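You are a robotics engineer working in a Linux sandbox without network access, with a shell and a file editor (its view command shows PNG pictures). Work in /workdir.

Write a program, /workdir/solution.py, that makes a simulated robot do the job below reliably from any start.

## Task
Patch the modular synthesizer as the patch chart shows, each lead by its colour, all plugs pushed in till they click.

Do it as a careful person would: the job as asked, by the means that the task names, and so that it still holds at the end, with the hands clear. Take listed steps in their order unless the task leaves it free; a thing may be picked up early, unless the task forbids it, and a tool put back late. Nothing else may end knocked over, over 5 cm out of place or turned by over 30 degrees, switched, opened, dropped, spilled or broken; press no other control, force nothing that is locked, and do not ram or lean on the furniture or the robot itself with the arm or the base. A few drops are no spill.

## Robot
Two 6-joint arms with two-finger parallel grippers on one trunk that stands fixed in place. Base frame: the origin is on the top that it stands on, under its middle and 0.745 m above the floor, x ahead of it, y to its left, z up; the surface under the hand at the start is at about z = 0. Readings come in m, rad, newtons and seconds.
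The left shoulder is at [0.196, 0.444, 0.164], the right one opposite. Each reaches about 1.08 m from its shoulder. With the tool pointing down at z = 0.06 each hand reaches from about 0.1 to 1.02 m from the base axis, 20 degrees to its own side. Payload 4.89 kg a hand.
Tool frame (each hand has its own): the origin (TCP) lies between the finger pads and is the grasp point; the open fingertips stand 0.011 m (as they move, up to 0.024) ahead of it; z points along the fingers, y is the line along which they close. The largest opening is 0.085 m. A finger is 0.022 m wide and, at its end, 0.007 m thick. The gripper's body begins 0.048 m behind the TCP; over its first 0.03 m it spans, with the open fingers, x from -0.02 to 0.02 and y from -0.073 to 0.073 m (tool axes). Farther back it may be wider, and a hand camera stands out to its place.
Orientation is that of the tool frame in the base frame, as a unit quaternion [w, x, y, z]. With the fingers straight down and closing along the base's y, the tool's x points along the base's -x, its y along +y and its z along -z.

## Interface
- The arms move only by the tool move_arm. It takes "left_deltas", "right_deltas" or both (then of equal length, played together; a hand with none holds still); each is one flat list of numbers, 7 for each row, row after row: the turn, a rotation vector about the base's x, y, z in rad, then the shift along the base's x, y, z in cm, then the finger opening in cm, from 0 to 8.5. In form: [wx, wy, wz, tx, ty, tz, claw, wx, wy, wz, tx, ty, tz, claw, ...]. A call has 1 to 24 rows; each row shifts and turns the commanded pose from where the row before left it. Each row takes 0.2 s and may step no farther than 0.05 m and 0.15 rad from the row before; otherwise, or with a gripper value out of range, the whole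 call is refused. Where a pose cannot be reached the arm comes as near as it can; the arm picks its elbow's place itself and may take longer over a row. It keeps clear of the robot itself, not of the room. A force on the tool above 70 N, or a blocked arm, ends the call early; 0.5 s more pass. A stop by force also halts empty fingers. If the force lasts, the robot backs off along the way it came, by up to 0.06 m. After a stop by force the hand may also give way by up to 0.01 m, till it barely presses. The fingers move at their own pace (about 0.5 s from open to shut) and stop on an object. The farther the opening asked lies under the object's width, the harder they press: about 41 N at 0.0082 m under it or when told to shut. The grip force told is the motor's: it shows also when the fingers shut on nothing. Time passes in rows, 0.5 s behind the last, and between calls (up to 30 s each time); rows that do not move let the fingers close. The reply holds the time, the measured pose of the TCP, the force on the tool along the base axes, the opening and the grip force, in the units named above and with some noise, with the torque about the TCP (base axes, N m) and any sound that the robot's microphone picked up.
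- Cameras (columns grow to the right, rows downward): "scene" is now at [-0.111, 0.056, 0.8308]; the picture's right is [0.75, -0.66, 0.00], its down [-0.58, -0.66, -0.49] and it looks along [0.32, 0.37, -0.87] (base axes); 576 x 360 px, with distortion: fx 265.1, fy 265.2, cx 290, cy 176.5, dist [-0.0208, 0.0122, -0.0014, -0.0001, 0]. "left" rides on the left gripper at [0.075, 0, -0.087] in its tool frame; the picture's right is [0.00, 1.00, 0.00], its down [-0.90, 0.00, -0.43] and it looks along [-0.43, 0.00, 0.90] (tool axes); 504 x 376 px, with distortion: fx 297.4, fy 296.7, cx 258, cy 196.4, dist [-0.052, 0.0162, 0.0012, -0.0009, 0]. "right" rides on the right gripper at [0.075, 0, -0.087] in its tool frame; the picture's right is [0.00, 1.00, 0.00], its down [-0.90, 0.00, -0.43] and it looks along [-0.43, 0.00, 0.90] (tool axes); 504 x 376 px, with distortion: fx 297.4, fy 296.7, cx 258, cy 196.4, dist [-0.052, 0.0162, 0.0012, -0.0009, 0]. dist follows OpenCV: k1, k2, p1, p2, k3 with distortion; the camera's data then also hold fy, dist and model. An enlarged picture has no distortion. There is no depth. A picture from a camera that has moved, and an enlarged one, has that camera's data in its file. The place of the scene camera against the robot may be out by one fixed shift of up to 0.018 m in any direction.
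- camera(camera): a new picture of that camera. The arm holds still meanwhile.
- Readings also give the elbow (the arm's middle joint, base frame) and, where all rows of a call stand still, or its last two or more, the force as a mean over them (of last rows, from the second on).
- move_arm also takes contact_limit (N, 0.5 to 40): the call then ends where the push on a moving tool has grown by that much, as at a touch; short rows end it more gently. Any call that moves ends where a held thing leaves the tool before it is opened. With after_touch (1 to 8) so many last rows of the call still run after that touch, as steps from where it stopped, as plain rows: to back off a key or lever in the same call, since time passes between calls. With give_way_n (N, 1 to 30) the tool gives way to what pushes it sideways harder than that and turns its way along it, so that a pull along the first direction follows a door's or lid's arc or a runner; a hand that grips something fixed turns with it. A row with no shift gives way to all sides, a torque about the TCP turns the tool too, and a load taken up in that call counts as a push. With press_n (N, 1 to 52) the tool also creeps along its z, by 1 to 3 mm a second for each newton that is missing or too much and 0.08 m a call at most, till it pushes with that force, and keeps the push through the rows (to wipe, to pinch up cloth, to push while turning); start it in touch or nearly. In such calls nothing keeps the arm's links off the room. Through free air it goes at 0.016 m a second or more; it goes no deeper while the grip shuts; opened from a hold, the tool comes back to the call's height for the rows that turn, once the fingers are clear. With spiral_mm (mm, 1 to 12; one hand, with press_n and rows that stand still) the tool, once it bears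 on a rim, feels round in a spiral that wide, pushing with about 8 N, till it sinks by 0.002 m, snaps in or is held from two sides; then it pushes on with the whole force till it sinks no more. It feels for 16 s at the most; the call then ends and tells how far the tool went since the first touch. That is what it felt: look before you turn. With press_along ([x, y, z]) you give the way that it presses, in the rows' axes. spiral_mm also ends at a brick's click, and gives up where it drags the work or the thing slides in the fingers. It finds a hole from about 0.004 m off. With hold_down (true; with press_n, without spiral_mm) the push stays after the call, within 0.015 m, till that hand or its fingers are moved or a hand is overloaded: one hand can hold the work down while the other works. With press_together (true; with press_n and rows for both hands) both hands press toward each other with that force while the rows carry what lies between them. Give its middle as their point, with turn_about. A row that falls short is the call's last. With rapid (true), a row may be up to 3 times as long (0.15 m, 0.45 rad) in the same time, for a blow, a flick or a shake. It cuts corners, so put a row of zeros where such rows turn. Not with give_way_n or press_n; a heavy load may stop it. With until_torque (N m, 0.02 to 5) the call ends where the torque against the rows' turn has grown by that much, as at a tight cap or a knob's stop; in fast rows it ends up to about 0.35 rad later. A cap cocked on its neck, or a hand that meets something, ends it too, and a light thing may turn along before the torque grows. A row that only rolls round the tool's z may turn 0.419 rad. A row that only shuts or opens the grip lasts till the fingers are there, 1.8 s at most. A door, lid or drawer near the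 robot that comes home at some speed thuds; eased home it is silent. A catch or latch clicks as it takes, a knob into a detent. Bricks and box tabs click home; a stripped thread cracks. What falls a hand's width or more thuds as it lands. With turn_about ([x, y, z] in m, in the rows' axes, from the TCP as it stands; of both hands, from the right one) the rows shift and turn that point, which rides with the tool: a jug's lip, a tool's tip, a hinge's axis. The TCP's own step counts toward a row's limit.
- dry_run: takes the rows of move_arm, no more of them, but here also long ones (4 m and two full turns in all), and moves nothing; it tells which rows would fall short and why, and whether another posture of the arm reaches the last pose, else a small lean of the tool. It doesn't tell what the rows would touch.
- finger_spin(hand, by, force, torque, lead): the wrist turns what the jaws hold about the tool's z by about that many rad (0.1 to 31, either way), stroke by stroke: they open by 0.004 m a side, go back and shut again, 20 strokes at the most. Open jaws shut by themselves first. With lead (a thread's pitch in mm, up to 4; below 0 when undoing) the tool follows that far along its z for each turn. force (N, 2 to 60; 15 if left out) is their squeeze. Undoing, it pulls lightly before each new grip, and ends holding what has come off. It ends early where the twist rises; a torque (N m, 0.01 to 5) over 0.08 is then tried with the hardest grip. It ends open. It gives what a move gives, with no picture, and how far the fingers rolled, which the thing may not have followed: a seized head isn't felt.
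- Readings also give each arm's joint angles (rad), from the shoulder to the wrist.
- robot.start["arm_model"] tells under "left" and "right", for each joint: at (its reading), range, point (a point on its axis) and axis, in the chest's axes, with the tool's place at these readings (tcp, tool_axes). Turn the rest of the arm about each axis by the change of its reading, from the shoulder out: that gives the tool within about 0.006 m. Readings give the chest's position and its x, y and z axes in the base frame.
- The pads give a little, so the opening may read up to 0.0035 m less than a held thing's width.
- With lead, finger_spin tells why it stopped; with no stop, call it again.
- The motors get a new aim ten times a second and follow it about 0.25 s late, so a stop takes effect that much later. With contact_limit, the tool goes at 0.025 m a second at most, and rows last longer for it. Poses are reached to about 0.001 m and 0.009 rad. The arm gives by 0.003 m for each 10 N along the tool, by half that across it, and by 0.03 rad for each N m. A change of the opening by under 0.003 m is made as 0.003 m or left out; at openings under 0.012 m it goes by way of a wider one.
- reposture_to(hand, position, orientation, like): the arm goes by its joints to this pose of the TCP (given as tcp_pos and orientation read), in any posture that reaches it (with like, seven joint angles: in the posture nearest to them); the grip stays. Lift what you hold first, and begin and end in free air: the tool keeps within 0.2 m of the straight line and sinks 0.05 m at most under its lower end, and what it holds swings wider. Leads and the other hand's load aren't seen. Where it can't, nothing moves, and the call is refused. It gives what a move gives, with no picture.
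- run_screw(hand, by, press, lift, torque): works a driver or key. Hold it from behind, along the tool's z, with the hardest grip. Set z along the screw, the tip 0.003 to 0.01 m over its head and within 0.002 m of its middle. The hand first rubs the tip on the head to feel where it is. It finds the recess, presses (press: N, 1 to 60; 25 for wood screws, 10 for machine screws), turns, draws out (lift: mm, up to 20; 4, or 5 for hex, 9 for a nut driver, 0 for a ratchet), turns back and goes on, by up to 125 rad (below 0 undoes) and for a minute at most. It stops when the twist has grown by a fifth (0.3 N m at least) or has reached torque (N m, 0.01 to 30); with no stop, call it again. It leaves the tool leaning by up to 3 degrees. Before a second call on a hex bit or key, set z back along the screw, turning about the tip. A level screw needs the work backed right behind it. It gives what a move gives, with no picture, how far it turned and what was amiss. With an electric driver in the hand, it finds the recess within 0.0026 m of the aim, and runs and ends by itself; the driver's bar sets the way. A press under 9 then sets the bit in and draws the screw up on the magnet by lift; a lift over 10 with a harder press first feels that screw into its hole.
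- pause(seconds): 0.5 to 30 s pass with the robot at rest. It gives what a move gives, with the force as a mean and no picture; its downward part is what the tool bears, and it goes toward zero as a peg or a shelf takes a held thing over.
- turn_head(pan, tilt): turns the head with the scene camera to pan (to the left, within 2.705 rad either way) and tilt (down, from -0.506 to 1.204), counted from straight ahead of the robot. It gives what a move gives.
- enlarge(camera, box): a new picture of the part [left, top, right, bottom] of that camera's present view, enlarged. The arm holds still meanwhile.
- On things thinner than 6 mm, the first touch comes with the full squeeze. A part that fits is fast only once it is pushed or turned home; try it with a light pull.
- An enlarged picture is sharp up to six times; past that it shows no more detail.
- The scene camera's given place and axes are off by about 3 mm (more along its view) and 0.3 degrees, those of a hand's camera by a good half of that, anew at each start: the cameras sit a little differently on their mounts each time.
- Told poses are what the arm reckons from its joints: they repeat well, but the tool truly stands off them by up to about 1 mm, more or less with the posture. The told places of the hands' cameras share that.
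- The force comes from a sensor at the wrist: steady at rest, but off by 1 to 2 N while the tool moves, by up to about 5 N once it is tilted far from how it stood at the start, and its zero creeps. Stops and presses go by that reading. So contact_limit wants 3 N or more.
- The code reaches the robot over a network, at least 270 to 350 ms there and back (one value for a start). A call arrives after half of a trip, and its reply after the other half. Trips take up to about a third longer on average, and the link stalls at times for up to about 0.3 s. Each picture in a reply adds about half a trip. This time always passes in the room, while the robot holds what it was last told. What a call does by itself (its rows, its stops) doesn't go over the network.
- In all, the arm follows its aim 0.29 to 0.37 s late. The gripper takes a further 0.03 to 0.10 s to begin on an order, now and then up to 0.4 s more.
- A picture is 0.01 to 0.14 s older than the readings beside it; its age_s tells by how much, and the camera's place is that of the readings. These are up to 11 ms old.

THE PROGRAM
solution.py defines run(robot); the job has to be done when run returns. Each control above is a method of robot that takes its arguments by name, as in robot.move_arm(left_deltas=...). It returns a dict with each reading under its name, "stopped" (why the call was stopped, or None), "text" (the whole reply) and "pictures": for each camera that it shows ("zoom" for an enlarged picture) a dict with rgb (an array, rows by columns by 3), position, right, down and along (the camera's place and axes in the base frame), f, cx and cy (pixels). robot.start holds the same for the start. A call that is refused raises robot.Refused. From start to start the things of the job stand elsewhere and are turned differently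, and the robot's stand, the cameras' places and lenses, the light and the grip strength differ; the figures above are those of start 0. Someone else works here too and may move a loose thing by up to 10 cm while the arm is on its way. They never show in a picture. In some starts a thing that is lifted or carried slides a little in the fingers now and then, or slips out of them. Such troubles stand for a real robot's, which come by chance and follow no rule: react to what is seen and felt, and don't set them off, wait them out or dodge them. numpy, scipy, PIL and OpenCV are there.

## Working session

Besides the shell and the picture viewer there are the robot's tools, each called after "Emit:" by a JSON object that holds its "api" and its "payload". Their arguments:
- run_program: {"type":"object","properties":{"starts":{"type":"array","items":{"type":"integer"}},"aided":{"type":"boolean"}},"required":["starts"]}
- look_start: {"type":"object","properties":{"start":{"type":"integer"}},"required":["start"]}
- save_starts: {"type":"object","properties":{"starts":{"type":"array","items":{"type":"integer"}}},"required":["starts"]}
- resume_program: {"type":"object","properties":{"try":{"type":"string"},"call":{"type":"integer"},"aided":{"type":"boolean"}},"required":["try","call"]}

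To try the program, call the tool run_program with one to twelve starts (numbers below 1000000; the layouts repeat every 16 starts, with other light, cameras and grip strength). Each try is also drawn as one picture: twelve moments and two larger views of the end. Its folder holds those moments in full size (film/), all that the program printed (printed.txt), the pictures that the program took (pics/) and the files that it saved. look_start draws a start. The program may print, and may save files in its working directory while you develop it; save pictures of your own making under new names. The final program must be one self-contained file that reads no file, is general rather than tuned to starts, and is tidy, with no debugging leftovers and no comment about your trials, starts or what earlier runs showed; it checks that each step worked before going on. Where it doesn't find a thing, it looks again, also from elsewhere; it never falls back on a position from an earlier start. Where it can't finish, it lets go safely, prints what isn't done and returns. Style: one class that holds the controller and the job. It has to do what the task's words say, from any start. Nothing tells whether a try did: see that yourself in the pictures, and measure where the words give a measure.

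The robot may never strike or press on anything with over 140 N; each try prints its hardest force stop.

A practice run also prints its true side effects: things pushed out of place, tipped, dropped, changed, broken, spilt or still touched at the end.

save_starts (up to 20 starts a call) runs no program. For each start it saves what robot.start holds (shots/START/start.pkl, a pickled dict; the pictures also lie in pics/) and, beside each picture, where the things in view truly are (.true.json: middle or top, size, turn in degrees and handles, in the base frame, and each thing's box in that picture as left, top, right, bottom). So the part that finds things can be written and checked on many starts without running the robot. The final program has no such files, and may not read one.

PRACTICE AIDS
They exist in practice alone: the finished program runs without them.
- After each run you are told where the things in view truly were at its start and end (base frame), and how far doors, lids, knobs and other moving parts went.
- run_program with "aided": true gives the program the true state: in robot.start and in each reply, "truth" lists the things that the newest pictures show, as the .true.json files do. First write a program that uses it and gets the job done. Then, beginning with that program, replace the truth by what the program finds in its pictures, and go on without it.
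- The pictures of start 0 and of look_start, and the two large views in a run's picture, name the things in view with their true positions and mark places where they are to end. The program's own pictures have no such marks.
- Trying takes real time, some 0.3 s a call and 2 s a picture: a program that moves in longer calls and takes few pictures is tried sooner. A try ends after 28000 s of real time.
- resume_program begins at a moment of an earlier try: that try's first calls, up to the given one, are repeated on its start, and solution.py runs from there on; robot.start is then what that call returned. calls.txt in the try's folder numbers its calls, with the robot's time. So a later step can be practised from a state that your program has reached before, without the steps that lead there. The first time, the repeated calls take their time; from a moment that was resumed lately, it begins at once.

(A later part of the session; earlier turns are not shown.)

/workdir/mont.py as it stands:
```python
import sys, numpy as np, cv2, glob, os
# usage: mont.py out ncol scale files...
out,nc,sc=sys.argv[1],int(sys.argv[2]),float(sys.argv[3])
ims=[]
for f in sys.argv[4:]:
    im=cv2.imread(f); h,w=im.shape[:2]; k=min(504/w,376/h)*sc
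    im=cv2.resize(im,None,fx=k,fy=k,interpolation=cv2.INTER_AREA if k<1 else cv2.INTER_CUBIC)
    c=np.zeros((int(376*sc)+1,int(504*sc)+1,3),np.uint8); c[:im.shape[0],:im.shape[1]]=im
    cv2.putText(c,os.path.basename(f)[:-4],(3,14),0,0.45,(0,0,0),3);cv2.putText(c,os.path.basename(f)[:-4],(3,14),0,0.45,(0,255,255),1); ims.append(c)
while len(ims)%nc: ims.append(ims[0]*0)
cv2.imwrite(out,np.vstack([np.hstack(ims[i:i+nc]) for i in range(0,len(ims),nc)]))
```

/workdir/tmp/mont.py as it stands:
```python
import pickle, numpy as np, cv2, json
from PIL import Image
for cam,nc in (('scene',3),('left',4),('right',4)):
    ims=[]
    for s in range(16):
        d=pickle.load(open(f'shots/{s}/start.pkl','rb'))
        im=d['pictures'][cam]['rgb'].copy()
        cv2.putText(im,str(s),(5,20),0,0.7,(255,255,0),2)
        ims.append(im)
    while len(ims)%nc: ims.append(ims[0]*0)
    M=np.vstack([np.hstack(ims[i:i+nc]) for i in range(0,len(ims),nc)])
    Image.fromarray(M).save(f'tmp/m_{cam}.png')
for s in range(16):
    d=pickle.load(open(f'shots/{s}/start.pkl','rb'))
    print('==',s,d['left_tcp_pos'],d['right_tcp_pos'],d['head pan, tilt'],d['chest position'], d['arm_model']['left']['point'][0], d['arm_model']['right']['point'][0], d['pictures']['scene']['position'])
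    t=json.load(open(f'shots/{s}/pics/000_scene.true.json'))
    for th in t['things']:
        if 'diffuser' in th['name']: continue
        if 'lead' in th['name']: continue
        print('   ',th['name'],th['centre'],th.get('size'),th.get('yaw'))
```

View /workdir/tmp/endx.png

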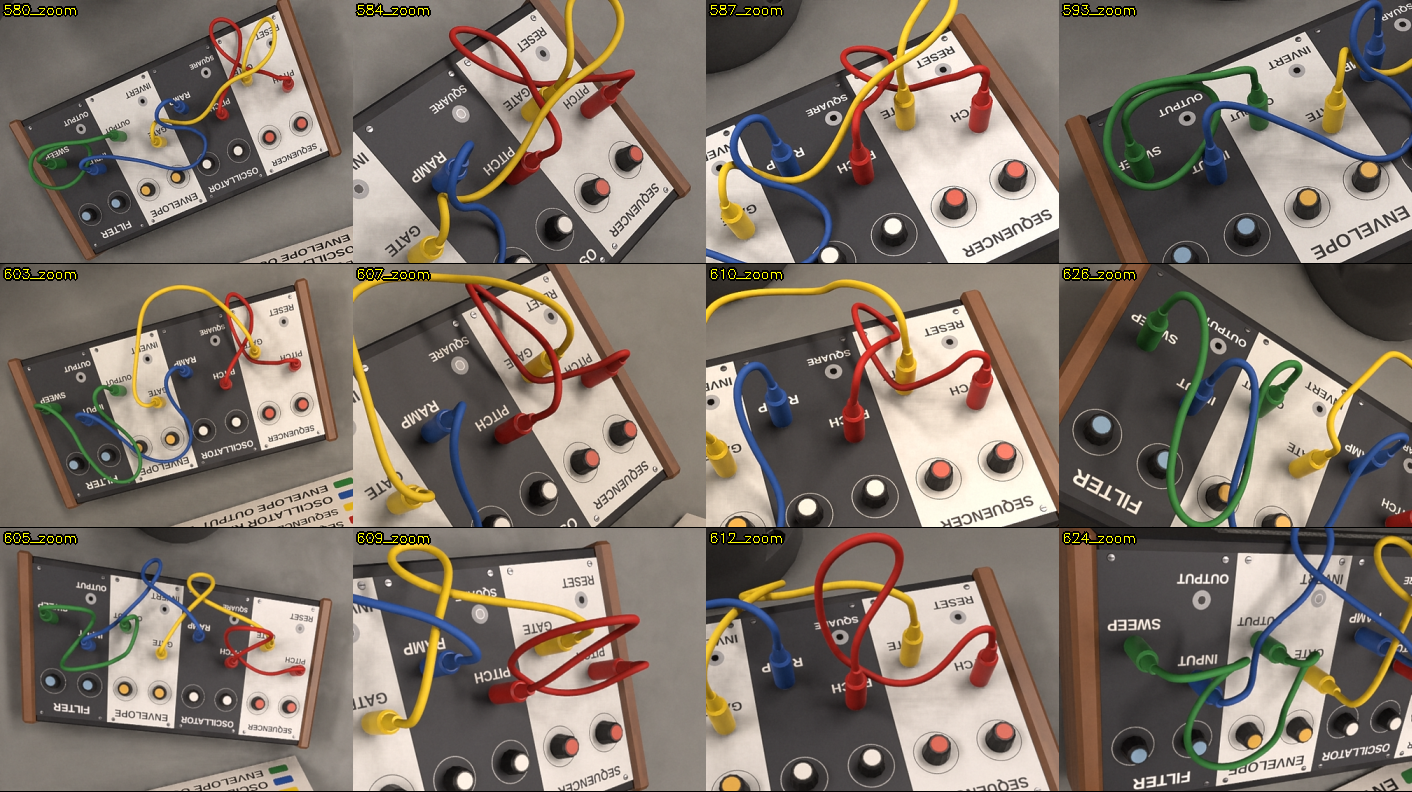

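Emit:
{"api": "run_program", "payload": {"starts": [108,109,110,111,112,113,114,115]}}

```text
start 108: the program ran to its end; ended at 995 s after 537 calls; force stops 0; side effects: none; picture: runs/041_start108/film.png
truly, at the start (base frame, m): red synthesizer lead middle [0.135, 0.597, 0.003]; red jack plug middle [0.09, 0.682, 0.006], turned 11.0 degrees; red jack plug middle [0.14, 0.695, 0.006], turned -164.0 degrees; yellow synthesizer lead middle [0.344, 0.621, 0.003]; yellow jack plug middle [0.294, 0.704, 0.006], turned -164.0 degrees; yellow jack plug middle [0.344, 0.718, 0.006], turned -163.0 degrees; blue synthesizer lead middle [0.226, 0.233, 0.002]; blue jack plug middle [0.2, 0.154, 0.006], turned -180.0 degrees; blue jack plug middle [0.251, 0.153, 0.006], turned 179.0 degrees; green synthesizer lead middle [0.316, 0.109, 0.003]; green jack plug middle [0.251, 0.037, 0.006], turned -27.0 degrees; green jack plug middle [0.297, 0.014, 0.006], turned 154.0 degrees; longest diffuser block middle [0.315, -0.125, 0.048], turned -90.0 degrees; medium diffuser block middle [0.39, -0.2, 0.026], turned -90.0 degrees; medium diffuser block middle [0.315, -0.2, 0.026], turned -90.0 degrees; long diffuser block middle [0.39, -0.275, 0.037], turned -90.0 degrees
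truly, at the end (base frame, m): red synthesizer lead middle [0.198, 0.493, 0.082]; red jack plug middle [0.247, 0.474, 0.066], turned -133.0 degrees; red jack plug middle [0.225, 0.547, 0.066], turned -165.0 degrees; yellow synthesizer lead middle [0.258, 0.488, 0.096]; yellow jack plug middle [0.268, 0.401, 0.066], turned -147.0 degrees; yellow jack plug middle [0.214, 0.504, 0.066], turned 150.0 degrees; blue synthesizer lead middle [0.266, 0.399, 0.092]; blue jack plug middle [0.291, 0.328, 0.066], turned -6.0 degrees; blue jack plug middle [0.236, 0.431, 0.066], turned 135.0 degrees; green synthesizer lead middle [0.275, 0.334, 0.085]; green jack plug middle [0.28, 0.286, 0.066], turned -35.0 degrees; green jack plug middle [0.259, 0.358, 0.066], turned -16.0 degrees; long diffuser block middle [0.39, -0.275, 0.037], turned -90.0 degrees; longest diffuser block middle [0.315, -0.125, 0.048], turned -90.0 degrees; medium diffuser block middle [0.39, -0.2, 0.026], turned -90.0 degrees; medium diffuser block middle [0.315, -0.2, 0.026], turned -90.0 degrees
The synthesizer is patched.

start 109: the program ran to its end; ended at 973 s after 552 calls; force stops 0; side effects: none; picture: runs/041_start109/film.png
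truly, at the start (base frame, m): red synthesizer lead middle [0.17, 0.645, 0.003]; red jack plug middle [0.172, 0.741, 0.006], turned 164.0 degrees; red jack plug middle [0.222, 0.727, 0.006], turned -17.0 degrees; yellow synthesizer lead middle [0.394, 0.591, 0.003]; yellow jack plug middle [0.37, 0.685, 0.006], turned 179.0 degrees; yellow jack plug middle [0.422, 0.684, 0.006], turned 180.0 degrees; blue synthesizer lead middle [0.13, 0.166, 0.003]; blue jack plug middle [0.117, 0.069, 0.006], turned -171.0 degrees; blue jack plug middle [0.168, 0.076, 0.006], turned -172.0 degrees; green synthesizer lead middle [0.344, 0.112, 0.003]; green jack plug middle [0.271, 0.048, 0.006], turned -35.0 degrees; green jack plug middle [0.314, 0.02, 0.006], turned 147.0 degrees; longest diffuser block middle [0.315, -0.125, 0.048], turned -90.0 degrees; medium diffuser block middle [0.39, -0.2, 0.026], turned -90.0 degrees; long diffuser block middle [0.24, -0.125, 0.037], turned -90.0 degrees; medium diffuser block middle [0.315, -0.2, 0.026], turned -90.0 degrees
truly, at the end (base frame, m): red synthesizer lead middle [0.214, 0.516, 0.077]; red jack plug middle [0.259, 0.479, 0.066], turned 63.0 degrees; yellow synthesizer lead middle [0.214, 0.453, 0.084]; yellow jack plug middle [0.269, 0.404, 0.066], turned -156.0 degrees; yellow jack plug middle [0.233, 0.514, 0.066], turned -125.0 degrees; blue synthesizer lead middle [0.223, 0.382, 0.087]; blue jack plug middle [0.242, 0.439, 0.066], turned -18.0 degrees; blue jack plug middle [0.279, 0.329, 0.066], turned -18.0 degrees; green synthesizer lead middle [0.262, 0.313, 0.1]; green jack plug middle [0.262, 0.288, 0.066], turned -42.0 degrees; green jack plug middle [0.252, 0.363, 0.066], turned 123.0 degrees; long diffuser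 block middle [0.39, -0.275, 0.037], turned -90.0 degrees; longest diffuser block middle [0.315, -0.125, 0.048], turned -90.0 degrees; medium diffuser block middle [0.39, -0.2, 0.026], turned -90.0 degrees; medium diffuser block middle [0.315, -0.2, 0.026], turned -90.0 degrees; patch chart middle [0.554, 0.404, 0.133], turned -80.0 degrees
The synthesizer is patched.

start 110: the program ran to its end; ended at 969 s after 566 calls; force stops 0; side effects: none; picture: runs/041_start110/film.png
truly, at the start (base frame, m): red synthesizer lead middle [0.254, 0.618, 0.003]; red jack plug middle [0.239, 0.68, 0.006], turned 27.0 degrees; red jack plug middle [0.286, 0.703, 0.006], turned 26.0 degrees; yellow synthesizer lead middle [0.362, 0.629, 0.002]; yellow jack plug middle [0.342, 0.706, 0.006], turned -163.0 degrees; yellow jack plug middle [0.392, 0.721, 0.006], turned -163.0 degrees; blue synthesizer lead middle [0.152, 0.183, 0.003]; blue jack plug middle [0.146, 0.086, 0.006], turned -167.0 degrees; blue jack plug middle [0.196, 0.097, 0.006], turned -168.0 degrees; green synthesizer lead middle [0.369, 0.171, 0.003]; green jack plug middle [0.4, 0.079, 0.006], turned 33.0 degrees; green jack plug middle [0.443, 0.109, 0.006], turned -145.0 degrees; longest diffuser block middle [0.315, -0.125, 0.048], turned -90.0 degrees; medium diffuser block middle [0.39, -0.2, 0.026], turned -90.0 degrees; long diffuser block middle [0.24, -0.125, 0.037], turned -90.0 degrees; medium diffuser block middle [0.315, -0.2, 0.026], turned -90.0 degrees
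truly, at the end (base frame, m): red synthesizer lead middle [0.345, 0.512, 0.1]; red jack plug middle [0.31, 0.493, 0.066], turned 115.0 degrees; red jack plug middle [0.308, 0.569, 0.066], turned -167.0 degrees; yellow synthesizer lead middle [0.27, 0.497, 0.1]; yellow jack plug middle [0.287, 0.53, 0.066], turned -116.0 degrees; yellow jack plug middle [0.312, 0.417, 0.066], turned 20.0 degrees; blue synthesizer lead middle [0.305, 0.417, 0.087]; blue jack plug middle [0.289, 0.454, 0.066], turned 13.0 degrees; blue jack plug middle [0.313, 0.341, 0.066], turned -13.0 degrees; green synthesizer lead middle [0.293, 0.333, 0.103]; green jack plug middle [0.292, 0.302, 0.066], turned -32.0 degrees; green jack plug middle [0.29, 0.378, 0.066], turned 105.0 degrees; long diffuser block middle [0.39, -0.275, 0.037], turned -90.0 degrees; longest diffuser block middle [0.315, -0.125, 0.048], turned -90.0 degrees; medium diffuser block middle [0.39, -0.2, 0.026], turned -90.0 degrees; medium diffuser block middle [0.315, -0.2, 0.026], turned -90.0 degrees
The synthesizer is patched.

start 111: the program ran to its end; ended at 1193 s after 661 calls; force stops 0; side effects: none; picture: runs/041_start111/film.png
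truly, at the start (base frame, m): red synthesizer lead middle [0.203, 0.616, 0.003]; red jack plug middle [0.237, 0.707, 0.006], turned 145.0 degrees; red jack plug middle [0.279, 0.676, 0.006], turned -36.0 degrees; yellow synthesizer lead middle [0.507, 0.683, 0.003]; yellow jack plug middle [0.436, 0.75, 0.006], turned -149.0 degrees; yellow jack plug middle [0.481, 0.777, 0.006], turned -148.0 degrees; blue synthesizer lead middle [0.165, 0.134, 0.003]; blue jack plug middle [0.114, 0.052, 0.006], turned 165.0 degrees; blue jack plug middle [0.164, 0.037, 0.006], turned 164.0 degrees; green synthesizer lead middle [0.319, 0.231, 0.002]; green jack plug middle [0.267, 0.165, 0.006], turned -4.0 degrees; green jack plug middle [0.319, 0.162, 0.006], turned 177.0 degrees; longest diffuser block middle [0.315, -0.125, 0.048], turned -90.0 degrees; medium diffuser block middle [0.39, -0.2, 0.026], turned -90.0 degrees; long diffuser block middle [0.24, -0.125, 0.037], turned -90.0 degrees; medium diffuser block middle [0.315, -0.2, 0.026], turned -90.0 degrees
truly, at the end (base frame, m): red synthesizer lead middle [0.255, 0.485, 0.087]; red jack plug middle [0.299, 0.458, 0.066], turned -149.0 degrees; red jack plug middle [0.293, 0.534, 0.066], turned 180.0 degrees; yellow synthesizer lead middle [0.245, 0.446, 0.088]; yellow jack plug middle [0.275, 0.494, 0.066], turned 150.0 degrees; yellow jack plug middle [0.306, 0.382, 0.066], turned 123.0 degrees; blue synthesizer lead middle [0.285, 0.374, 0.082]; blue jack plug middle [0.281, 0.418, 0.066], turned -12.0 degrees; blue jack plug middle [0.312, 0.307, 0.066], turned -16.0 degrees; green synthesizer lead middle [0.296, 0.305, 0.108]; green jack plug middle [0.293, 0.267, 0.066], turned -45.0 degrees; green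 jack plug middle [0.287, 0.342, 0.066], turned 113.0 degrees; long diffuser block middle [0.39, -0.275, 0.037], turned -90.0 degrees; longest diffuser block middle [0.315, -0.125, 0.048], turned -90.0 degrees; medium diffuser block middle [0.39, -0.2, 0.026], turned -90.0 degrees; patch chart middle [0.551, 0.376, 0.133], turned -93.0 degrees
Setback: the fingers do not get round the blue plug.
Setback: no green plug is found within reach.
The synthesizer is patched.

start 112: the program ran to its end; ended at 892 s after 528 calls; force stops 0; side effects: none; picture: runs/041_start112/film.png
truly, at the start (base frame, m): red synthesizer lead middle [0.126, 0.633, 0.003]; red jack plug middle [0.132, 0.729, 0.006], turned 162.0 degrees; red jack plug middle [0.181, 0.712, 0.006], turned -19.0 degrees; yellow synthesizer lead middle [0.337, 0.588, 0.002]; yellow jack plug middle [0.33, 0.675, 0.006], turned 164.0 degrees; yellow jack plug middle [0.38, 0.66, 0.006], turned -17.0 degrees; blue synthesizer lead middle [0.199, 0.242, 0.002]; blue jack plug middle [0.142, 0.174, 0.006], turned 173.0 degrees; blue jack plug middle [0.193, 0.167, 0.006], turned 172.0 degrees; green synthesizer lead middle [0.363, 0.263, 0.003]; green jack plug middle [0.376, 0.166, 0.006], turned 24.0 degrees; green jack plug middle [0.423, 0.188, 0.006], turned 22.0 degrees; longest diffuser block middle [0.315, -0.125, 0.048], turned -90.0 degrees; long diffuser block middle [0.24, -0.125, 0.037], turned -90.0 degrees; medium diffuser block middle [0.39, -0.2, 0.026], turned -90.0 degrees; medium diffuser block middle [0.315, -0.2, 0.026], turned -90.0 degrees
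truly, at the end (base frame, m): red synthesizer lead middle [0.245, 0.502, 0.081]; red jack plug middle [0.274, 0.47, 0.066], turned -149.0 degrees; red jack plug middle [0.287, 0.545, 0.066], turned -138.0 degrees; yellow synthesizer lead middle [0.236, 0.443, 0.089]; yellow jack plug middle [0.26, 0.395, 0.066], turned -166.0 degrees; yellow jack plug middle [0.259, 0.511, 0.066], turned -142.0 degrees; blue synthesizer lead middle [0.267, 0.391, 0.132]; blue jack plug middle [0.246, 0.437, 0.066], turned -121.0 degrees; blue jack plug middle [0.247, 0.32, 0.066], turned -13.0 degrees; green synthesizer lead middle [0.189, 0.345, 0.109]; green jack plug middle [0.232, 0.362, 0.066], turned -38.0 degrees; green jack plug middle [0.219, 0.287, 0.066], turned -54.0 degrees; long diffuser block middle [0.39, -0.275, 0.037], turned -90.0 degrees; longest diffuser block middle [0.315, -0.125, 0.048], turned -90.0 degrees; medium diffuser block middle [0.39, -0.2, 0.026], turned -90.0 degrees; medium diffuser block middle [0.315, -0.2, 0.026], turned -90.0 degrees
The synthesizer is patched.

start 113: the program ran to its end; ended at 959 s after 542 calls; force stops 0; side effects: none; picture: runs/041_start113/film.png
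truly, at the start (base frame, m): red synthesizer lead middle [0.137, 0.67, 0.003]; yellow synthesizer lead middle [0.366, 0.644, 0.003]; yellow jack plug middle [0.315, 0.719, 0.006], turned -150.0 degrees; yellow jack plug middle [0.36, 0.745, 0.006], turned -154.0 degrees; blue synthesizer lead middle [0.244, 0.241, 0.002]; blue jack plug middle [0.246, 0.179, 0.006], turned 5.0 degrees; blue jack plug middle [0.298, 0.182, 0.006], turned -176.0 degrees; green synthesizer lead middle [0.395, 0.196, 0.003]; green jack plug middle [0.367, 0.103, 0.006], turned -4.0 degrees; green jack plug middle [0.419, 0.102, 0.006], turned 180.0 degrees; patch chart middle [0.503, 0.457, 0.133], turned -86.0 degrees; modular synthesizer middle [0.288, 0.407, 0.034], turned -91.0 degrees; longest diffuser block middle [0.315, -0.125, 0.048], turned -90.0 degrees; long diffuser block middle [0.24, -0.125, 0.037], turned -90.0 degrees; medium diffuser block middle [0.39, -0.2, 0.026], turned -90.0 degrees; medium diffuser block middle [0.315, -0.2, 0.026], turned -90.0 degrees
truly, at the end (base frame, m): red synthesizer lead middle [0.25, 0.491, 0.083]; yellow synthesizer lead middle [0.229, 0.454, 0.084]; yellow jack plug middle [0.264, 0.503, 0.066], turned -133.0 degrees; yellow jack plug middle [0.284, 0.389, 0.066], turned 111.0 degrees; blue synthesizer lead middle [0.238, 0.345, 0.114]; blue jack plug middle [0.283, 0.313, 0.066], turned -16.0 degrees; blue jack plug middle [0.263, 0.427, 0.066], turned 86.0 degrees; green synthesizer lead middle [0.254, 0.308, 0.089]; green jack plug middle [0.26, 0.275, 0.066], turned -43.0 degrees; green jack plug middle [0.262, 0.351, 0.066], turned -136.0 degrees; long diffuser block middle [0.39, -0.275, 0.037], turned -90.0 degrees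; longest diffuser block middle [0.315, -0.125, 0.048], turned -90.0 degrees; medium diffuser block middle [0.39, -0.2, 0.026], turned -90.0 degrees; medium diffuser block middle [0.315, -0.2, 0.026], turned -90.0 degrees; medium diffuser block middle [0.315, -0.275, 0.026], turned -90.0 degrees
The synthesizer is patched.

start 114: the program ran to its end; ended at 956 s after 533 calls; force stops 0; side effects: none; picture: runs/041_start114/film.png
truly, at the start (base frame, m): red synthesizer lead middle [0.155, 0.671, 0.003]; red jack plug middle [0.104, 0.753, 0.006], turned -163.0 degrees; red jack plug middle [0.154, 0.768, 0.006], turned 16.0 degrees; yellow synthesizer lead middle [0.362, 0.662, 0.003]; yellow jack plug middle [0.347, 0.759, 0.006], turned 173.0 degrees; yellow jack plug middle [0.399, 0.752, 0.006], turned 174.0 degrees; blue synthesizer lead middle [0.176, 0.139, 0.003]; blue jack plug middle [0.168, 0.042, 0.006], turned -169.0 degrees; blue jack plug middle [0.219, 0.051, 0.006], turned -169.0 degrees; green synthesizer lead middle [0.399, 0.157, 0.003]; green jack plug middle [0.386, 0.061, 0.006], turned 7.0 degrees; green jack plug middle [0.437, 0.069, 0.006], turned -171.0 degrees; longest diffuser block middle [0.315, -0.125, 0.048], turned -90.0 degrees; medium diffuser block middle [0.39, -0.2, 0.026], turned -90.0 degrees; long diffuser block middle [0.24, -0.125, 0.037], turned -90.0 degrees; medium diffuser block middle [0.315, -0.2, 0.026], turned -90.0 degrees
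truly, at the end (base frame, m): red synthesizer lead middle [0.322, 0.536, 0.106]; red jack plug middle [0.287, 0.564, 0.066], turned -144.0 degrees; red jack plug middle [0.281, 0.488, 0.066], turned 59.0 degrees; yellow synthesizer lead middle [0.231, 0.459, 0.104]; yellow jack plug middle [0.262, 0.527, 0.066], turned -138.0 degrees; yellow jack plug middle [0.275, 0.412, 0.066], turned 48.0 degrees; blue synthesizer lead middle [0.226, 0.396, 0.098]; blue jack plug middle [0.256, 0.452, 0.066], turned -4.0 degrees; blue jack plug middle [0.27, 0.336, 0.066], turned -11.0 degrees; green synthesizer lead middle [0.265, 0.343, 0.101]; green jack plug middle [0.245, 0.3, 0.066], turned -53.0 degrees; green jack plug middle [0.251, 0.376, 0.066], turned 32.0 degrees; long diffuser block middle [0.39, -0.275, 0.037], turned -90.0 degrees; longest diffuser block middle [0.315, -0.125, 0.048], turned -90.0 degrees; medium diffuser block middle [0.39, -0.2, 0.026], turned -90.0 degrees; medium diffuser block middle [0.315, -0.2, 0.026], turned -90.0 degrees
The synthesizer is patched.

start 115: the program ran to its end; ended at 1026 s after 596 calls; force stops 0; side effects: none; picture: runs/041_start115/film.png
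truly, at the start (base frame, m): red synthesizer lead middle [0.152, 0.574, 0.003]; yellow synthesizer lead middle [0.341, 0.607, 0.002]; yellow jack plug middle [0.331, 0.69, 0.006], turned 166.0 degrees; yellow jack plug middle [0.381, 0.678, 0.006], turned -14.0 degrees; blue synthesizer lead middle [0.077, 0.212, 0.003]; green synthesizer lead middle [0.31, 0.212, 0.003]; green jack plug middle [0.323, 0.116, 0.006], turned 21.0 degrees; green jack plug middle [0.371, 0.137, 0.006], turned -155.0 degrees; patch chart middle [0.526, 0.509, 0.133], turned -86.0 degrees; modular synthesizer middle [0.287, 0.424, 0.034], turned -81.0 degrees; medium diffuser block middle [0.39, -0.2, 0.026], turned -90.0 degrees; long diffuser block middle [0.24, -0.125, 0.037], turned -90.0 degrees; medium diffuser block middle [0.315, -0.2, 0.026], turned -90.0 degrees; long diffuser block middle [0.24, -0.2, 0.037], turned -90.0 degrees; medium diffuser block middle [0.315, -0.275, 0.026], turned -90.0 degrees
truly, at the end (base frame, m): red synthesizer lead middle [0.236, 0.501, 0.08]; yellow synthesizer lead middle [0.219, 0.453, 0.105]; yellow jack plug middle [0.247, 0.514, 0.066], turned -134.0 degrees; yellow jack plug middle [0.286, 0.405, 0.066], turned 141.0 degrees; blue synthesizer lead middle [0.308, 0.396, 0.087]; blue jack plug middle [0.259, 0.439, 0.066], turned 10.0 degrees; blue jack plug middle [0.298, 0.329, 0.066], turned -16.0 degrees; green synthesizer lead middle [0.312, 0.342, 0.097]; green jack plug middle [0.27, 0.363, 0.066], turned 11.0 degrees; green jack plug middle [0.282, 0.288, 0.066], turned -33.0 degrees; long diffuser block middle [0.39, -0.275, 0.037], turned -90.0 degrees; longest diffuser block middle [0.315, -0.125, 0.048], turned -90.0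 degrees; medium diffuser block middle [0.39, -0.2, 0.026], turned -90.0 degrees; medium diffuser block middle [0.315, -0.2, 0.026], turned -90.0 degrees; medium diffuser block middle [0.315, -0.275, 0.026], turned -90.0 degrees; long diffuser block middle [0.24, -0.2, 0.037], turned -90.0 degrees
Setback: the fingers do not get round the yellow plug.
Setback: the fingers do not get round the yellow plug.
The synthesizer is patched.
```

```bash
cd /workdir && for s in 109 113 115; do ls runs/041_start$s/pics/*.png | tail -10 | xargs -n1 basename | tr '\n' ' '; echo; done; python3 mont.py tmp/endy.png 6 0.55 $(ls runs/041_start109/pics/*.png | tail -6) $(ls runs/041_start113/pics/*.png | tail -6) $(ls runs/041_start115/pics/*.png | tail -6); for d in runs/040_* runs/041_*; do cmp $d/solution.py solution.py; done; ls runs/041_start115/pics | head -5; cat runs/041_start115/pics/$(ls runs/041_start115/pics | grep json | tail -1) | head -c 600; echo; cut -d' ' -f4- runs/040_*/calls.txt runs/041_*/calls.txt | sort | uniq -c | sort -rn | head
```

```text
575_zoom.png 576_zoom.png 578_zoom.png 582_zoom.png 591_zoom.png 592_zoom.png 595_zoom.png 598_zoom.png 601_zoom.png 604_zoom.png 
562_zoom.png 563_zoom.png 565_zoom.png 569_zoom.png 580_zoom.png 581_zoom.png 584_zoom.png 587_zoom.png 591_zoom.png 594_zoom.png 
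616_zoom.png 619_zoom.png 630_zoom.png 631_zoom.png 634_zoom.png 637_zoom.png 640_zoom.png 643_zoom.png 646_zoom.png 649_zoom.png 
000_left.json
000_left.png
000_right.json
000_right.png
000_scene.json
{"position": [0.4561, 0.3169, 0.3501], "right": [-0.3283, 0.8966, 0.2972], "down": [0.8724, 0.4084, -0.2685], "along": [-0.3621, 0.1712, -0.9163], "f": 803.4, "cx": 251.2, "cy": 352.2, "age_s": 0.051}
   5291 move_arm
   2181 enlarge
   1656 dry_run
```

View /workdir/tmp/endy.png

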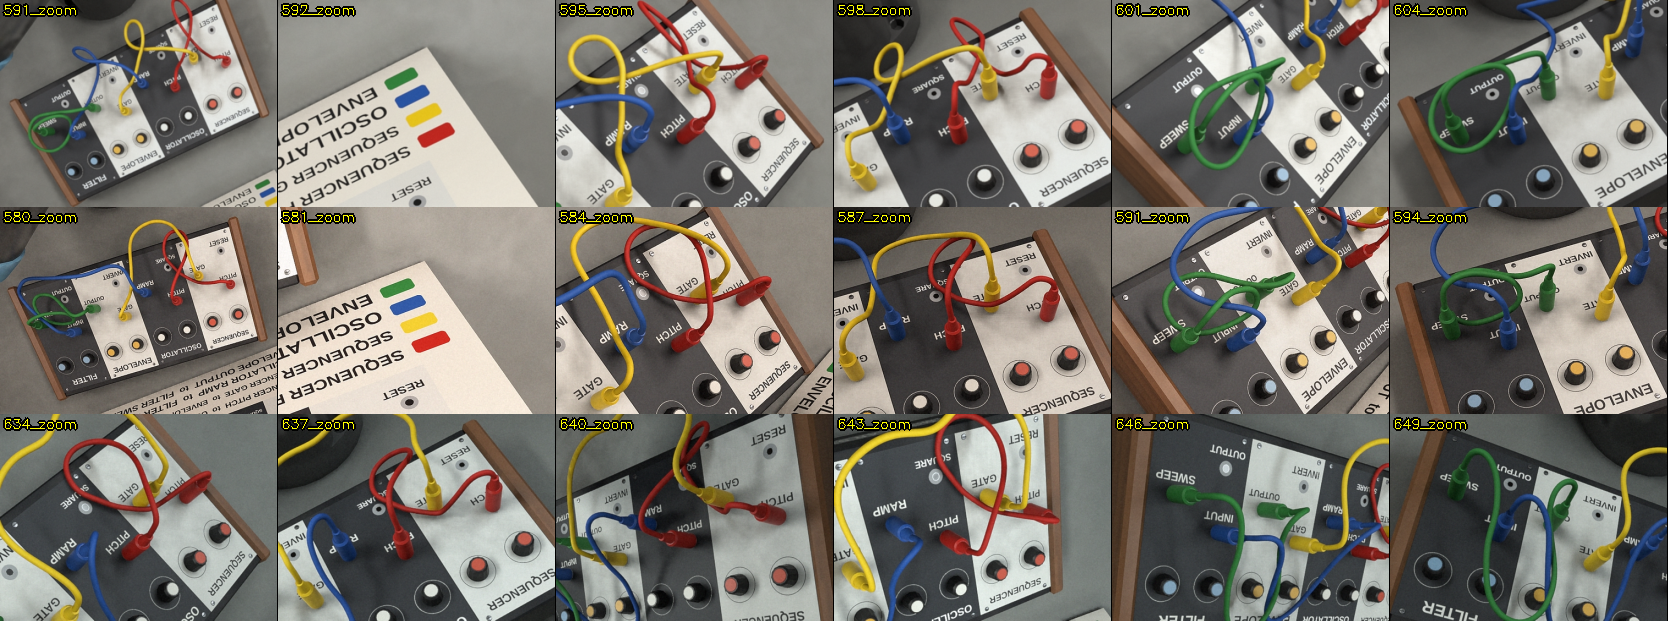

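```bash
cd /workdir && sed -n 960,1329p solution.py
```

```text
        """Notes where a view has the leads of other colours lying."""
        others = np.max([self.tint(view, other) for other in COLOURS if other != colour], 0)
        origin, rays = self.ray(view, np.argwhere(others > 0.5)[:, ::-1])
        points = origin - rays * origin[2] / np.minimum(rays[:, 2:], -0.1)
        self.clutter = np.unique(np.vstack([self.clutter, points[box_distance(points, *BENCH) < 0].round(2)]), axis=0)

    def loose_plugs(self, colour):
        """Yields the loose plugs of a colour as measured, looking first beyond their end of the synthesizer."""
        def in_reach(point, margin):
            return self.tether is None or np.linalg.norm((point - self.tether)[:2]) < SLACK + TAIL + margin

        tried, self.clutter = [], np.zeros((0, 3))
        for x, y in ((0, 0.27), (-0.12, 0.29), (0, 0.08), (0.12, 0.29), (-0.1, 0.12), (0, -0.08), (0, -0.27), (0, 0.4)):
            place = placed(np.array([x, y * self.end, 0]), self.synth)
            if not in_reach(place, 0.06):
                continue
            try:
                self.aim(place, 0.4)
            except NoWay:
                continue
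            view = self.look()
            self.note_clutter(view, colour)
            spotted = [(score, front, axis) for score, front, axis in self.spot_plugs([view], colour)
                       if score > 0.6 - 0.03 * self.setbacks and in_reach(front, 0.1)
                       and sum(np.linalg.norm(front - other) < 0.015 for other in tried) < 2]
            spotted.sort(key=lambda plug: np.linalg.norm(plug[1] - place) - plug[0])
            for _, front, axis in spotted[:3]:
                tried.append(front)
                if plug := self.measure_plug(colour, front, axis):
                    yield plug

    def standing_out(self, views, jack):
        """How far the plug in a jack stands out: infinite if the jack is empty, None if the views do not tell."""
        colour, foot = self.seated[jack], placed(JACKS[jack], self.synth)
        edges = [self.front_edge(view, colour, foot, -UP) for view in views if unit(view["position"] - foot)[2] < 0.95]
        heights = [-slide for slide, clearness in edges if clearness > (0.5 if abs(slide) < 0.001 else 0.7)]
        if heights and (min(heights) < PROUD or len(heights) > 1 or len(views) > 3):
            return min(heights)
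        coloured = max(self.plug_score([view], colour, foot[None], -UP[None])[0] for view in views) > 0.4
        if not coloured and sum(bool(self.find_marks(view, self.synth, [jack], 0.001)) for view in views) > 1:
            return np.inf
        return None

    def inspect(self):
        """How far each seated plug stands out of its jack, as far as views from several sides tell."""
        heights = {}
        for end in (1, -1):
            target, views = placed(np.array([-0.015, end * MODULE, PANEL_Z + 0.015]), self.synth), []
            jacks = [jack for jack in self.seated if JACKS[jack, 1] * end > 0]
            for lean in ([0, 0.7, 0], [-0.6, 0.2, 0], [-0.3, -0.7, 0], [0.4, 0.5, 0], [-0.5, 0.6, 0]):
                if all(jack in heights for jack in jacks):
                    break
                with suppress(NoWay):
                    self.aim(target, 0.33, turn(self.synth[2] * UP) @ lean - UP)
                    views.append(self.look(target, 0.2))
                place = self.fit_panel(views, self.synth) if len(views) > 1 else None
                if place is not None:
                    self.synth = place
                    heights.update({jack: height for jack in jacks
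                                    if (height := self.standing_out(views, jack)) is not None})
        return heights

    # ------------------------------------------------------------------ fetching plugs

    def holds(self, hand, radius):
        return self.claw[hand] == 0 and abs(self.state[hand + "_finger_gap"] - 2 * radius) < 0.0017

    def has_lead(self):
        """Whether the left hand's fingers are shut on any part of a lead."""
        return self.claw["left"] == 0 and self.state["left_finger_gap"] > 0.0015

    def crowding(self, views, front, axis, place):
        """How much lies in the way of fingers that come down on a plug this far behind its front, from 0 to 1."""
        back, side, aside = grid(place + np.linspace(-0.011, 0.011, 9), (1, -1), np.linspace(0.0095, 0.0185, 4))
        points = front - np.outer(back, axis) + np.outer(side * aside, unit(np.cross(UP, axis)))
        return np.max([sample(self.tint(view, colour), self.project(view, points), 0)
                       for view in views for colour in COLOURS], 0).mean()

    def grasps(self, front, axis, place):
        """The ways to grip a loose plug this far behind its front: sides, holds, openings and costs.

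        The best are square to the plug and from above. To move a plug aside, the fingers may graze what is next to it.
        """
        steepest, graze = (106, 0) if place == PICK else (130, 0.005)
        rolls = np.radians([0, 5, -5, 10, -10, 15, -15, 20, -20, 30, -30, 45, -45, 90, -90, 135, -135, 180])
        angle, roll, overlap = grid(np.radians(np.arange(50, steepest + 1, 8)), rolls,
                                    (0.008, 0.006, 0.0046, 0.0035, 0.0025, 0.0015, 0.0005, -0.001))
        bite = overlap + 0.006 * np.abs(np.cos(angle)) - 0.002 * (place > BARREL)
        holds = hold_for(angle, place, overlap)
        sides = turn(roll[:, None] * axis) @ frame(axis, UP)[:, 0]
        positions, rotations = gripping(front, axis, sides, holds)
        above = positions - APPROACH * rotations[..., 2]
        joints = self.inverse("left", np.array([positions, above]), np.array([rotations] * 2))
        wide = self.leeway("left", joints, OPEN).min(0) > 0
        lack = np.maximum(-self.leeway("left", joints, NARROW).min(0), 0)
        costs = (np.abs(angle - np.pi / 2) + np.arccos(-rotations[:, 2, 2].clip(-1, 1))
                 + 300 * (np.maximum(0.006 - bite, 0) + lack) + 0.3 * ~wide + 2 * (lack > 0))
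        return sides, holds, np.where(wide, OPEN, NARROW), np.where((lack > graze) | (bite < 0.0012), np.inf, costs)

    def pick(self, colour, front, axis, place):
        """Lifts a loose plug off the table, gripped this far behind its front."""
        sides, holds, openings, costs = self.grasps(front, axis, place)
        positions, rotations = gripping(front, axis, sides, holds)
        k = self.travel_to_best("left", positions - APPROACH * rotations[..., 2], rotations, self.varied(costs))
        hold, self.claw["left"] = (holds[0][k], holds[1][k]), openings[k]
        if place < PLUG_BODY:
            view = self.look(front - BARREL / 2 * axis, 0.1)
            score, seen, pointing = self.fit_plug([view], colour, front, axis, np.diag([0.002, 0.002, 0.0002]),
                                                  np.diag([0.01, 0.01, 0.05]))
            if score < 0.3:
                raise Trouble(f"the {colour} plug is no longer where it was")
            if score > 0.6:
                front, axis = np.r_[seen[:2], front[2]], pointing
        position, rotation = gripping(front, axis, sides[k], hold)
        self.balked, self.tried = place == PICK, np.vstack([self.tried, front - place * axis])
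        self.reach("left", position - 0.012 * rotation[:, 2], rotation, step=0.02, contact_limit=8)
        self.line("left", position, rotation, step=0.003, contact_limit=8)
        if dot(position - self.pose("left")[0], rotation[:, 2]) > 0.003:
            raise Trouble(f"the fingers do not get round the {colour} plug")
        self.grip("left", 0)
        if not (self.holds("left", BARREL_RADIUS) if place == PICK else self.has_lead()):
            raise Trouble(f"the fingers missed the {colour} plug")
        self.hold = hold
        if self.shift("left", 0.04 * UP, step=0.005, contact_limit=10)["stopped"] and self.has_lead():
            self.line("left", position, step=0.01)
            self.hold = None
            raise Trouble(f"the {colour} plug does not come along")
        self.balked = False
        if self.tether is None:     # draws the cord out from under the synthesizer, should it lie there
            way = np.clip(0.4 - self.end * local(front, self.synth)[1], 0, 0.1)
            self.advance("left", way * self.outward(), step=0.01)
        self.lift(-axis)

    def lift(self, cord):
        """Gently raises the held plug, whose cord runs off this way; leads a caught cord off the case's corners."""
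        def rise(height, **options):
            return self.advance("left", (height - self.pose("left")[0][2]) * UP, step=0.01, **options)

        limit = 4 + 2 * self.setbacks
        for x in np.copysign(0.13, cord @ heading(self.synth[2])) * np.array([1, 0, -1]):
            stopped = rise(0.2, contact_limit=limit)["stopped"]
            if not self.has_lead():
                raise Trouble("the lead has slipped from the fingers")
            if not stopped:
                return
            rise(0.06)
            beyond = placed(np.array([x, 0.23 * self.end, 0.06]), self.synth)
            self.advance("left", beyond - self.pose("left")[0], contact_limit=limit)
        raise Trouble("a cord is caught")

    def move_aside(self, colour, front, axis):
        """Takes an awkwardly placed plug, or its cord, wherever the fingers get at it, and lays it in the clear.

        False if they get at it nowhere.
        """
        middle = front - 0.05 * axis
        middle[2] = np.clip(middle[2], 0.02, 0.08)
        views = list(self.side_views(middle, axis, 0.28, 0.25))
        if not views:
            return False
        cord = self.trace_cord(views, colour, front, axis)
        grips = [(front, axis, 0.008), (front, axis, 0.03)]
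        for k in range(1, len(cord) - 1):
            onward, place = unit(cord[k - 1] - cord[k + 1]), PLUG_BODY + k * STRIDE
            grips.append((cord[k] + place * onward, onward, place))
        costs = np.array([4 * self.crowding(views, *grip) + 5 * abs(grip[2] - 0.03) + 0.5 * self.grasps(*grip)[-1].min()
                          for grip in grips])
        points = np.array([front - place * axis for front, axis, place in grips])
        costs += (np.linalg.norm(points[:, None] - self.tried, axis=-1) < 0.012).sum(1)
        for k in self.varied(costs).argsort()[:np.isfinite(costs).sum()]:
            try:
                self.pick(colour, *grips[k])
            except NoWay:
                continue
            self.put_down("left")
            return True
        return False

    def fetch(self, colour, moves=0):
        """Finds a loose plug of a colour and picks it up by its barrel; moves counts how often it was laid aside."""
        for front, axis, views in self.loose_plugs(colour):
            awkward = not moves and (self.balked or self.crowding(views, front, axis, PICK) > 0.05)
            if awkward and self.move_aside(colour, front, axis):
                return self.fetch(colour, moves + 1)
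            with suppress(NoWay):
                return self.pick(colour, front, axis, PICK)
            if moves < 2 and not awkward and self.move_aside(colour, front, axis):
                return self.fetch(colour, moves + 1)
        raise Trouble(f"no {colour} plug is found within reach")

    def outward(self):
        return heading(self.synth[2] + self.end * np.pi / 2)

    def clearings(self):
        """Places beyond the synthesizer's end at which to lay a plug down, and what speaks against each."""
        x, y = grid(np.arange(-0.1, 0.09, 0.02), (0.3, 0.27, 0.24, 0.21))
        spots, nearer = (placed(np.column_stack([x, (y - by) * self.end, 0 * x]), self.synth) for by in (0, 0.05))
        room = np.linalg.norm(np.array([spots, nearer])[:, :, None] - self.clutter, axis=-1).min((0, 2), initial=1)
        room = np.minimum(room, self.chart_distance(spots) - 0.02)
        return spots, self.varied(20 * np.maximum(0.055 - room, 0) + 2 * np.abs(x - 0.02) + 15 * (0.3 - y))

    def put_down(self, hand):
        """Lays the plug in a hand in the clear, its pin pointing away, or as near to that as arm and cord allow."""
        spots, costs = self.clearings()
        k, height, azimuth, slope = grid(costs.argsort(), (0.02, 0.04, 0.07, 0.11),
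                                         np.radians(np.arange(0, 360, 40)), (0, 0.4, 0.9))
        axes = heading(azimuth, -slope if hand == "left" else slope + 0.3)
        fronts = spots[k] + np.outer(height, UP) + BARREL / 2 * axes
        positions, rotations = gripping(fronts, axes, UP, self.hold) if hand == "left" else self.vise_pose(fronts, axes)
        joints = self.inverse(hand, positions, rotations)
        costs = (costs[k] + 10 * height + 0.3 * slope - 0.5 * axes @ self.outward()
                 + 0.2 * np.abs(joints - self.joints(hand)).max(1))
        if self.tether is not None:
            costs += 100 * np.maximum(np.linalg.norm(fronts - TAIL * axes - self.tether, axis=1) - SLACK, 0)
        best = costs.argsort()[:1200]
        best = best[self.leeway(hand, joints[best]) > 0.003]
        self.travel_to_best(hand, positions[best], rotations[best], costs[best])
        self.advance(hand, -0.06 * UP, step=0.01, contact_limit=5)
        self.hold = None
        self.back_off(hand)

    def vise_poses(self, near):
        """Poses of a plug at which the right hand can hold it while the left one swings round: the best first."""
        x, y, z, azimuth, elevation = grid(np.arange(0.2, 0.47, 0.02), np.arange(0.02, 0.69, 0.03),
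                                           np.arange(0.18, 0.31, 0.03),
                                           np.radians([-135, -120, -105, -90, -80, -70]), (0, 0.15, 0.35))
        fronts, axes = np.column_stack([x, y, z]), heading(azimuth, elevation)
        costs = (np.linalg.norm(fronts - near, axis=1)
                 + 0.03 * np.abs(azimuth + np.pi / 2) + 0.05 * np.abs(elevation - 0.15))
        if self.tether is not None:
            excess = np.linalg.norm(fronts - TAIL * axes - self.tether, axis=1) - SLACK
            costs += np.select([excess > 0.025, excess > 0], [np.inf, 1 + 20 * excess])
        halfway, last = hold_for(*HALFWAY_GRIP), hold_for(*PLUG_GRIP)
        checks = [(self.hold, 0), (last, 0), (halfway, 0), (self.hold, 0.06), (last, 0.06)]
        found = []
        for batch in np.array_split(np.argsort(costs)[:np.isfinite(costs).sum()], 100):
            for hold, back in checks:
                left = self.inverse("left", *gripping(fronts[batch], axes[batch], UP, hold))
                right = self.inverse("right", *self.vise_pose(fronts[batch], axes[batch], back))
                room = np.minimum(self.leeway("left", left, OPEN, right), self.leeway("right", right, OPEN, left))
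                batch = batch[room > 0.008]
            found += batch.tolist()
            if len(found) > 20:
                break
        return fronts[found], axes[found]

    @staticmethod
    def vise_pose(front, axis, back=0.0):
        """The right hand's pose that has a plug's pin between its fingertips, or this far before them."""
        return front + (FINGERTIP + 0.004 + back) * axis, frame(-axis, np.cross(UP, axis))

    def held_plug(self):
        """The front and the axis of the plug in the left hand."""
        position, rotation = self.pose("left")
        return position + rotation @ self.hold[0], rotation @ self.hold[1]

    def plug_height(self):
        """How high the front of the plug in the left hand is over the panel."""
        return self.held_plug()[0][2] - PANEL_Z

    def pass_to_right(self, colour, near):
        """Has the right hand take hold of the pin of the plug that the left one holds."""
        fronts, axes = self.vise_poses(near)
        costs = self.varied(0.01 * np.arange(len(fronts)))
        k = self.travel_to_best("left", *gripping(fronts, axes, UP, self.hold), costs)
        self.travel("right", *self.vise_pose(fronts[k], axes[k], 0.06))
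        self.check_hold(colour)
        self.reach("right", *self.vise_pose(*self.held_plug(), 0.02), step=0.02)
        self.reach("right", *self.vise_pose(*self.held_plug()), step=0.005, contact_limit=6)
        self.grip("right", 0)
        if not self.holds("right", PIN_RADIUS):
            raise Trouble(f"the right hand missed the {colour} plug's pin")

    def take_from_right(self, colour):
        """Swings the left hand round the plug that the right one holds, and takes it with the grip for plugging in.

        Tells whether the plug stood where it was meant to; if not, it may be askew in the fingers.
        """
        front, axis = self.held_plug()
        meant = front
        place = self.hold[0][0] / self.hold[1][0]
        grip = np.arctan2(*self.hold[1][::2]), place, FINGERTIP - (self.hold[0] - place * self.hold[1])[2]
        self.hold = None
        for _ in range(3):
            self.grip("left", OPEN)
            views = []
            for goal in (HALFWAY_GRIP, PLUG_GRIP):
                grips = np.linspace(grip, goal, int(abs(goal[0] - grip[0]) / 0.1) + 2)[1:]
                if self.follow("left", *gripping(front, axis, UP, hold_for(*grips.T)))["stopped"]:
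                    raise Trouble("the left hand met something")
                views.append(self.look(front - 0.014 * axis, 0.08))
                grip = goal
            turns = frame(axis, UP).T * [[0.1], [0.004], [0.001]]
            score, seen, pointing = self.fit_plug(views, colour, front, axis, 0.002 * np.eye(3), turns)
            if not self.holds("right", PIN_RADIUS):
                break
            if score > 0.6:
                front, axis = seen - SHADOW * UP, pointing
            self.line("left", *gripping(front, axis, UP, hold_for(*PLUG_GRIP)))
            self.grip("left", 0)
            if self.holds("left", BARREL_RADIUS):
                position, rotation = self.pose("left")
                self.hold = (front - position) @ rotation * [1, 0, 1], unit(axis @ rotation * [1, 0, 1])
                self.back_off("right")
                self.check_hold(colour)
                self.rest("right")
                return np.linalg.norm(front - meant) < 0.0035
        raise Trouble(f"the left hand did not get the {colour} plug back")

    # ------------------------------------------------------------------ plugging in

    def sides(self, jack, hold, preferred):
        """The sides of a jack for the left hand to stand on with this hold, and what speaks against each."""
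        foot = placed(JACKS[jack], self.synth)
        sides = heading(np.radians(np.arange(-180, 180, 6)))
        positions, rotations = gripping(foot, -UP, sides, hold)
        room = np.min([self.leeway("left", self.inverse("left", positions + by, rotations), OPEN)
                       for by in (0, 0.06 * UP, OVER_CORDS * UP, -0.08 * rotations[..., 2])], 0)
        hand = positions[:, None] + self.gripper_spheres(OPEN)[:, :3] @ np.swapaxes(rotations, 1, 2)
        in_cords = np.maximum(0.02 - self.jack_distance(hand, TAIL + 0.02), 0).mean(1)
        costs = 300 * in_cords - sides @ (unit((foot - self.shoulder["left"]) * [1, 1, 0]) + preferred)
        return sides, np.where(room > 0.002, self.varied(costs), np.inf)

    def lay_out(self, side, posture):
        """Lets the held lead's other plug down in the clear, the hand turned much as it will be at the jack."""
        spots, costs = self.clearings()
        k, swing = grid(np.arange(len(spots)), (0, 0.3, -0.3, 0.6, -0.6, 1.2, -1.2))
        sides = turn(np.outer(swing, UP)) @ side
        positions, rotations = gripping(spots[k] + np.array([[0.26 * UP], [0.12 * UP]]), -UP, sides, self.hold)
        joints = self.inverse("left", positions, np.array([rotations] * 2))
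        costs = costs[k] + 0.3 * np.abs(swing) + 2 * (np.abs(joints - posture).max((0, 2)) > 3)
        costs[self.leeway("left", joints).min(0) < 0.005] = np.inf
        with suppress(NoWay):
            best = self.travel_to_best("left", positions[0], rotations, costs)
            self.travel("left", positions[1, best], rotations[best])

    def press(self, force, **options):
        """Pushes the left hand down with this force; tells whether a click was heard."""
        position, rotation = self.pose("left")
        clicks = self.clicks
        self.follow("left", [position] * 7, [rotation] * 7, press_n=force, press_along=[0, 0, -1], **options)
        return self.clicks > clicks

    def press_home(self, forces):
        """Pushes ever harder till it clicks, then a little harder still, and eases off. Tells whether it clicked."""
        clicked = any(self.press(force) for force in forces)
        clicked |= self.press(min(max(self.state["left_contact_force"][2] + 6, 25), 52))
        for _ in range(3):      # fingers that open under a hard push lift the plug again
            if self.state["left_contact_force"][2] > 6:
                self.press(4)
        return clicked

    def let_go(self):
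        """Leaves a plug in its jack."""
        self.hold = None
        self.back_off("left", 0.08)
        self.shift("left", 0.08 * UP)

    def draw_out(self):
        """Lifts the held plug out of its jack, unless the jack holds it. Tells whether it came."""
        self.shift("left", 0.002 * UP)
        pulls = (self.shift("left", 0.009 * UP, step=step, contact_limit=5) for step in (0.0005, 0.002))
        return not any(pull["stopped"] for pull in pulls)

    def circle_down(self, foot, side):
        """Lifts the held plug over the cords and brings it down to a jack in circles, to shed a cord that it meets."""
        top = OVER_CORDS - 0.02 * (self.tether is None)
        self.advance("left", (top - self.plug_height()) * UP, step=0.015)
        heights = np.maximum(np.arange(self.plug_height(), -0.005, -0.0025), PIN + 0.003)
        positions, rotation = gripping(foot + np.outer(heights, UP), -UP, side, self.hold)
```

Emit:
{"api": "save_starts", "payload": {"starts": [104]}}

```text
shots/104: start.pkl, pics/000_scene.true.json, pics/000_right.true.json, pics/000_left.true.json
```

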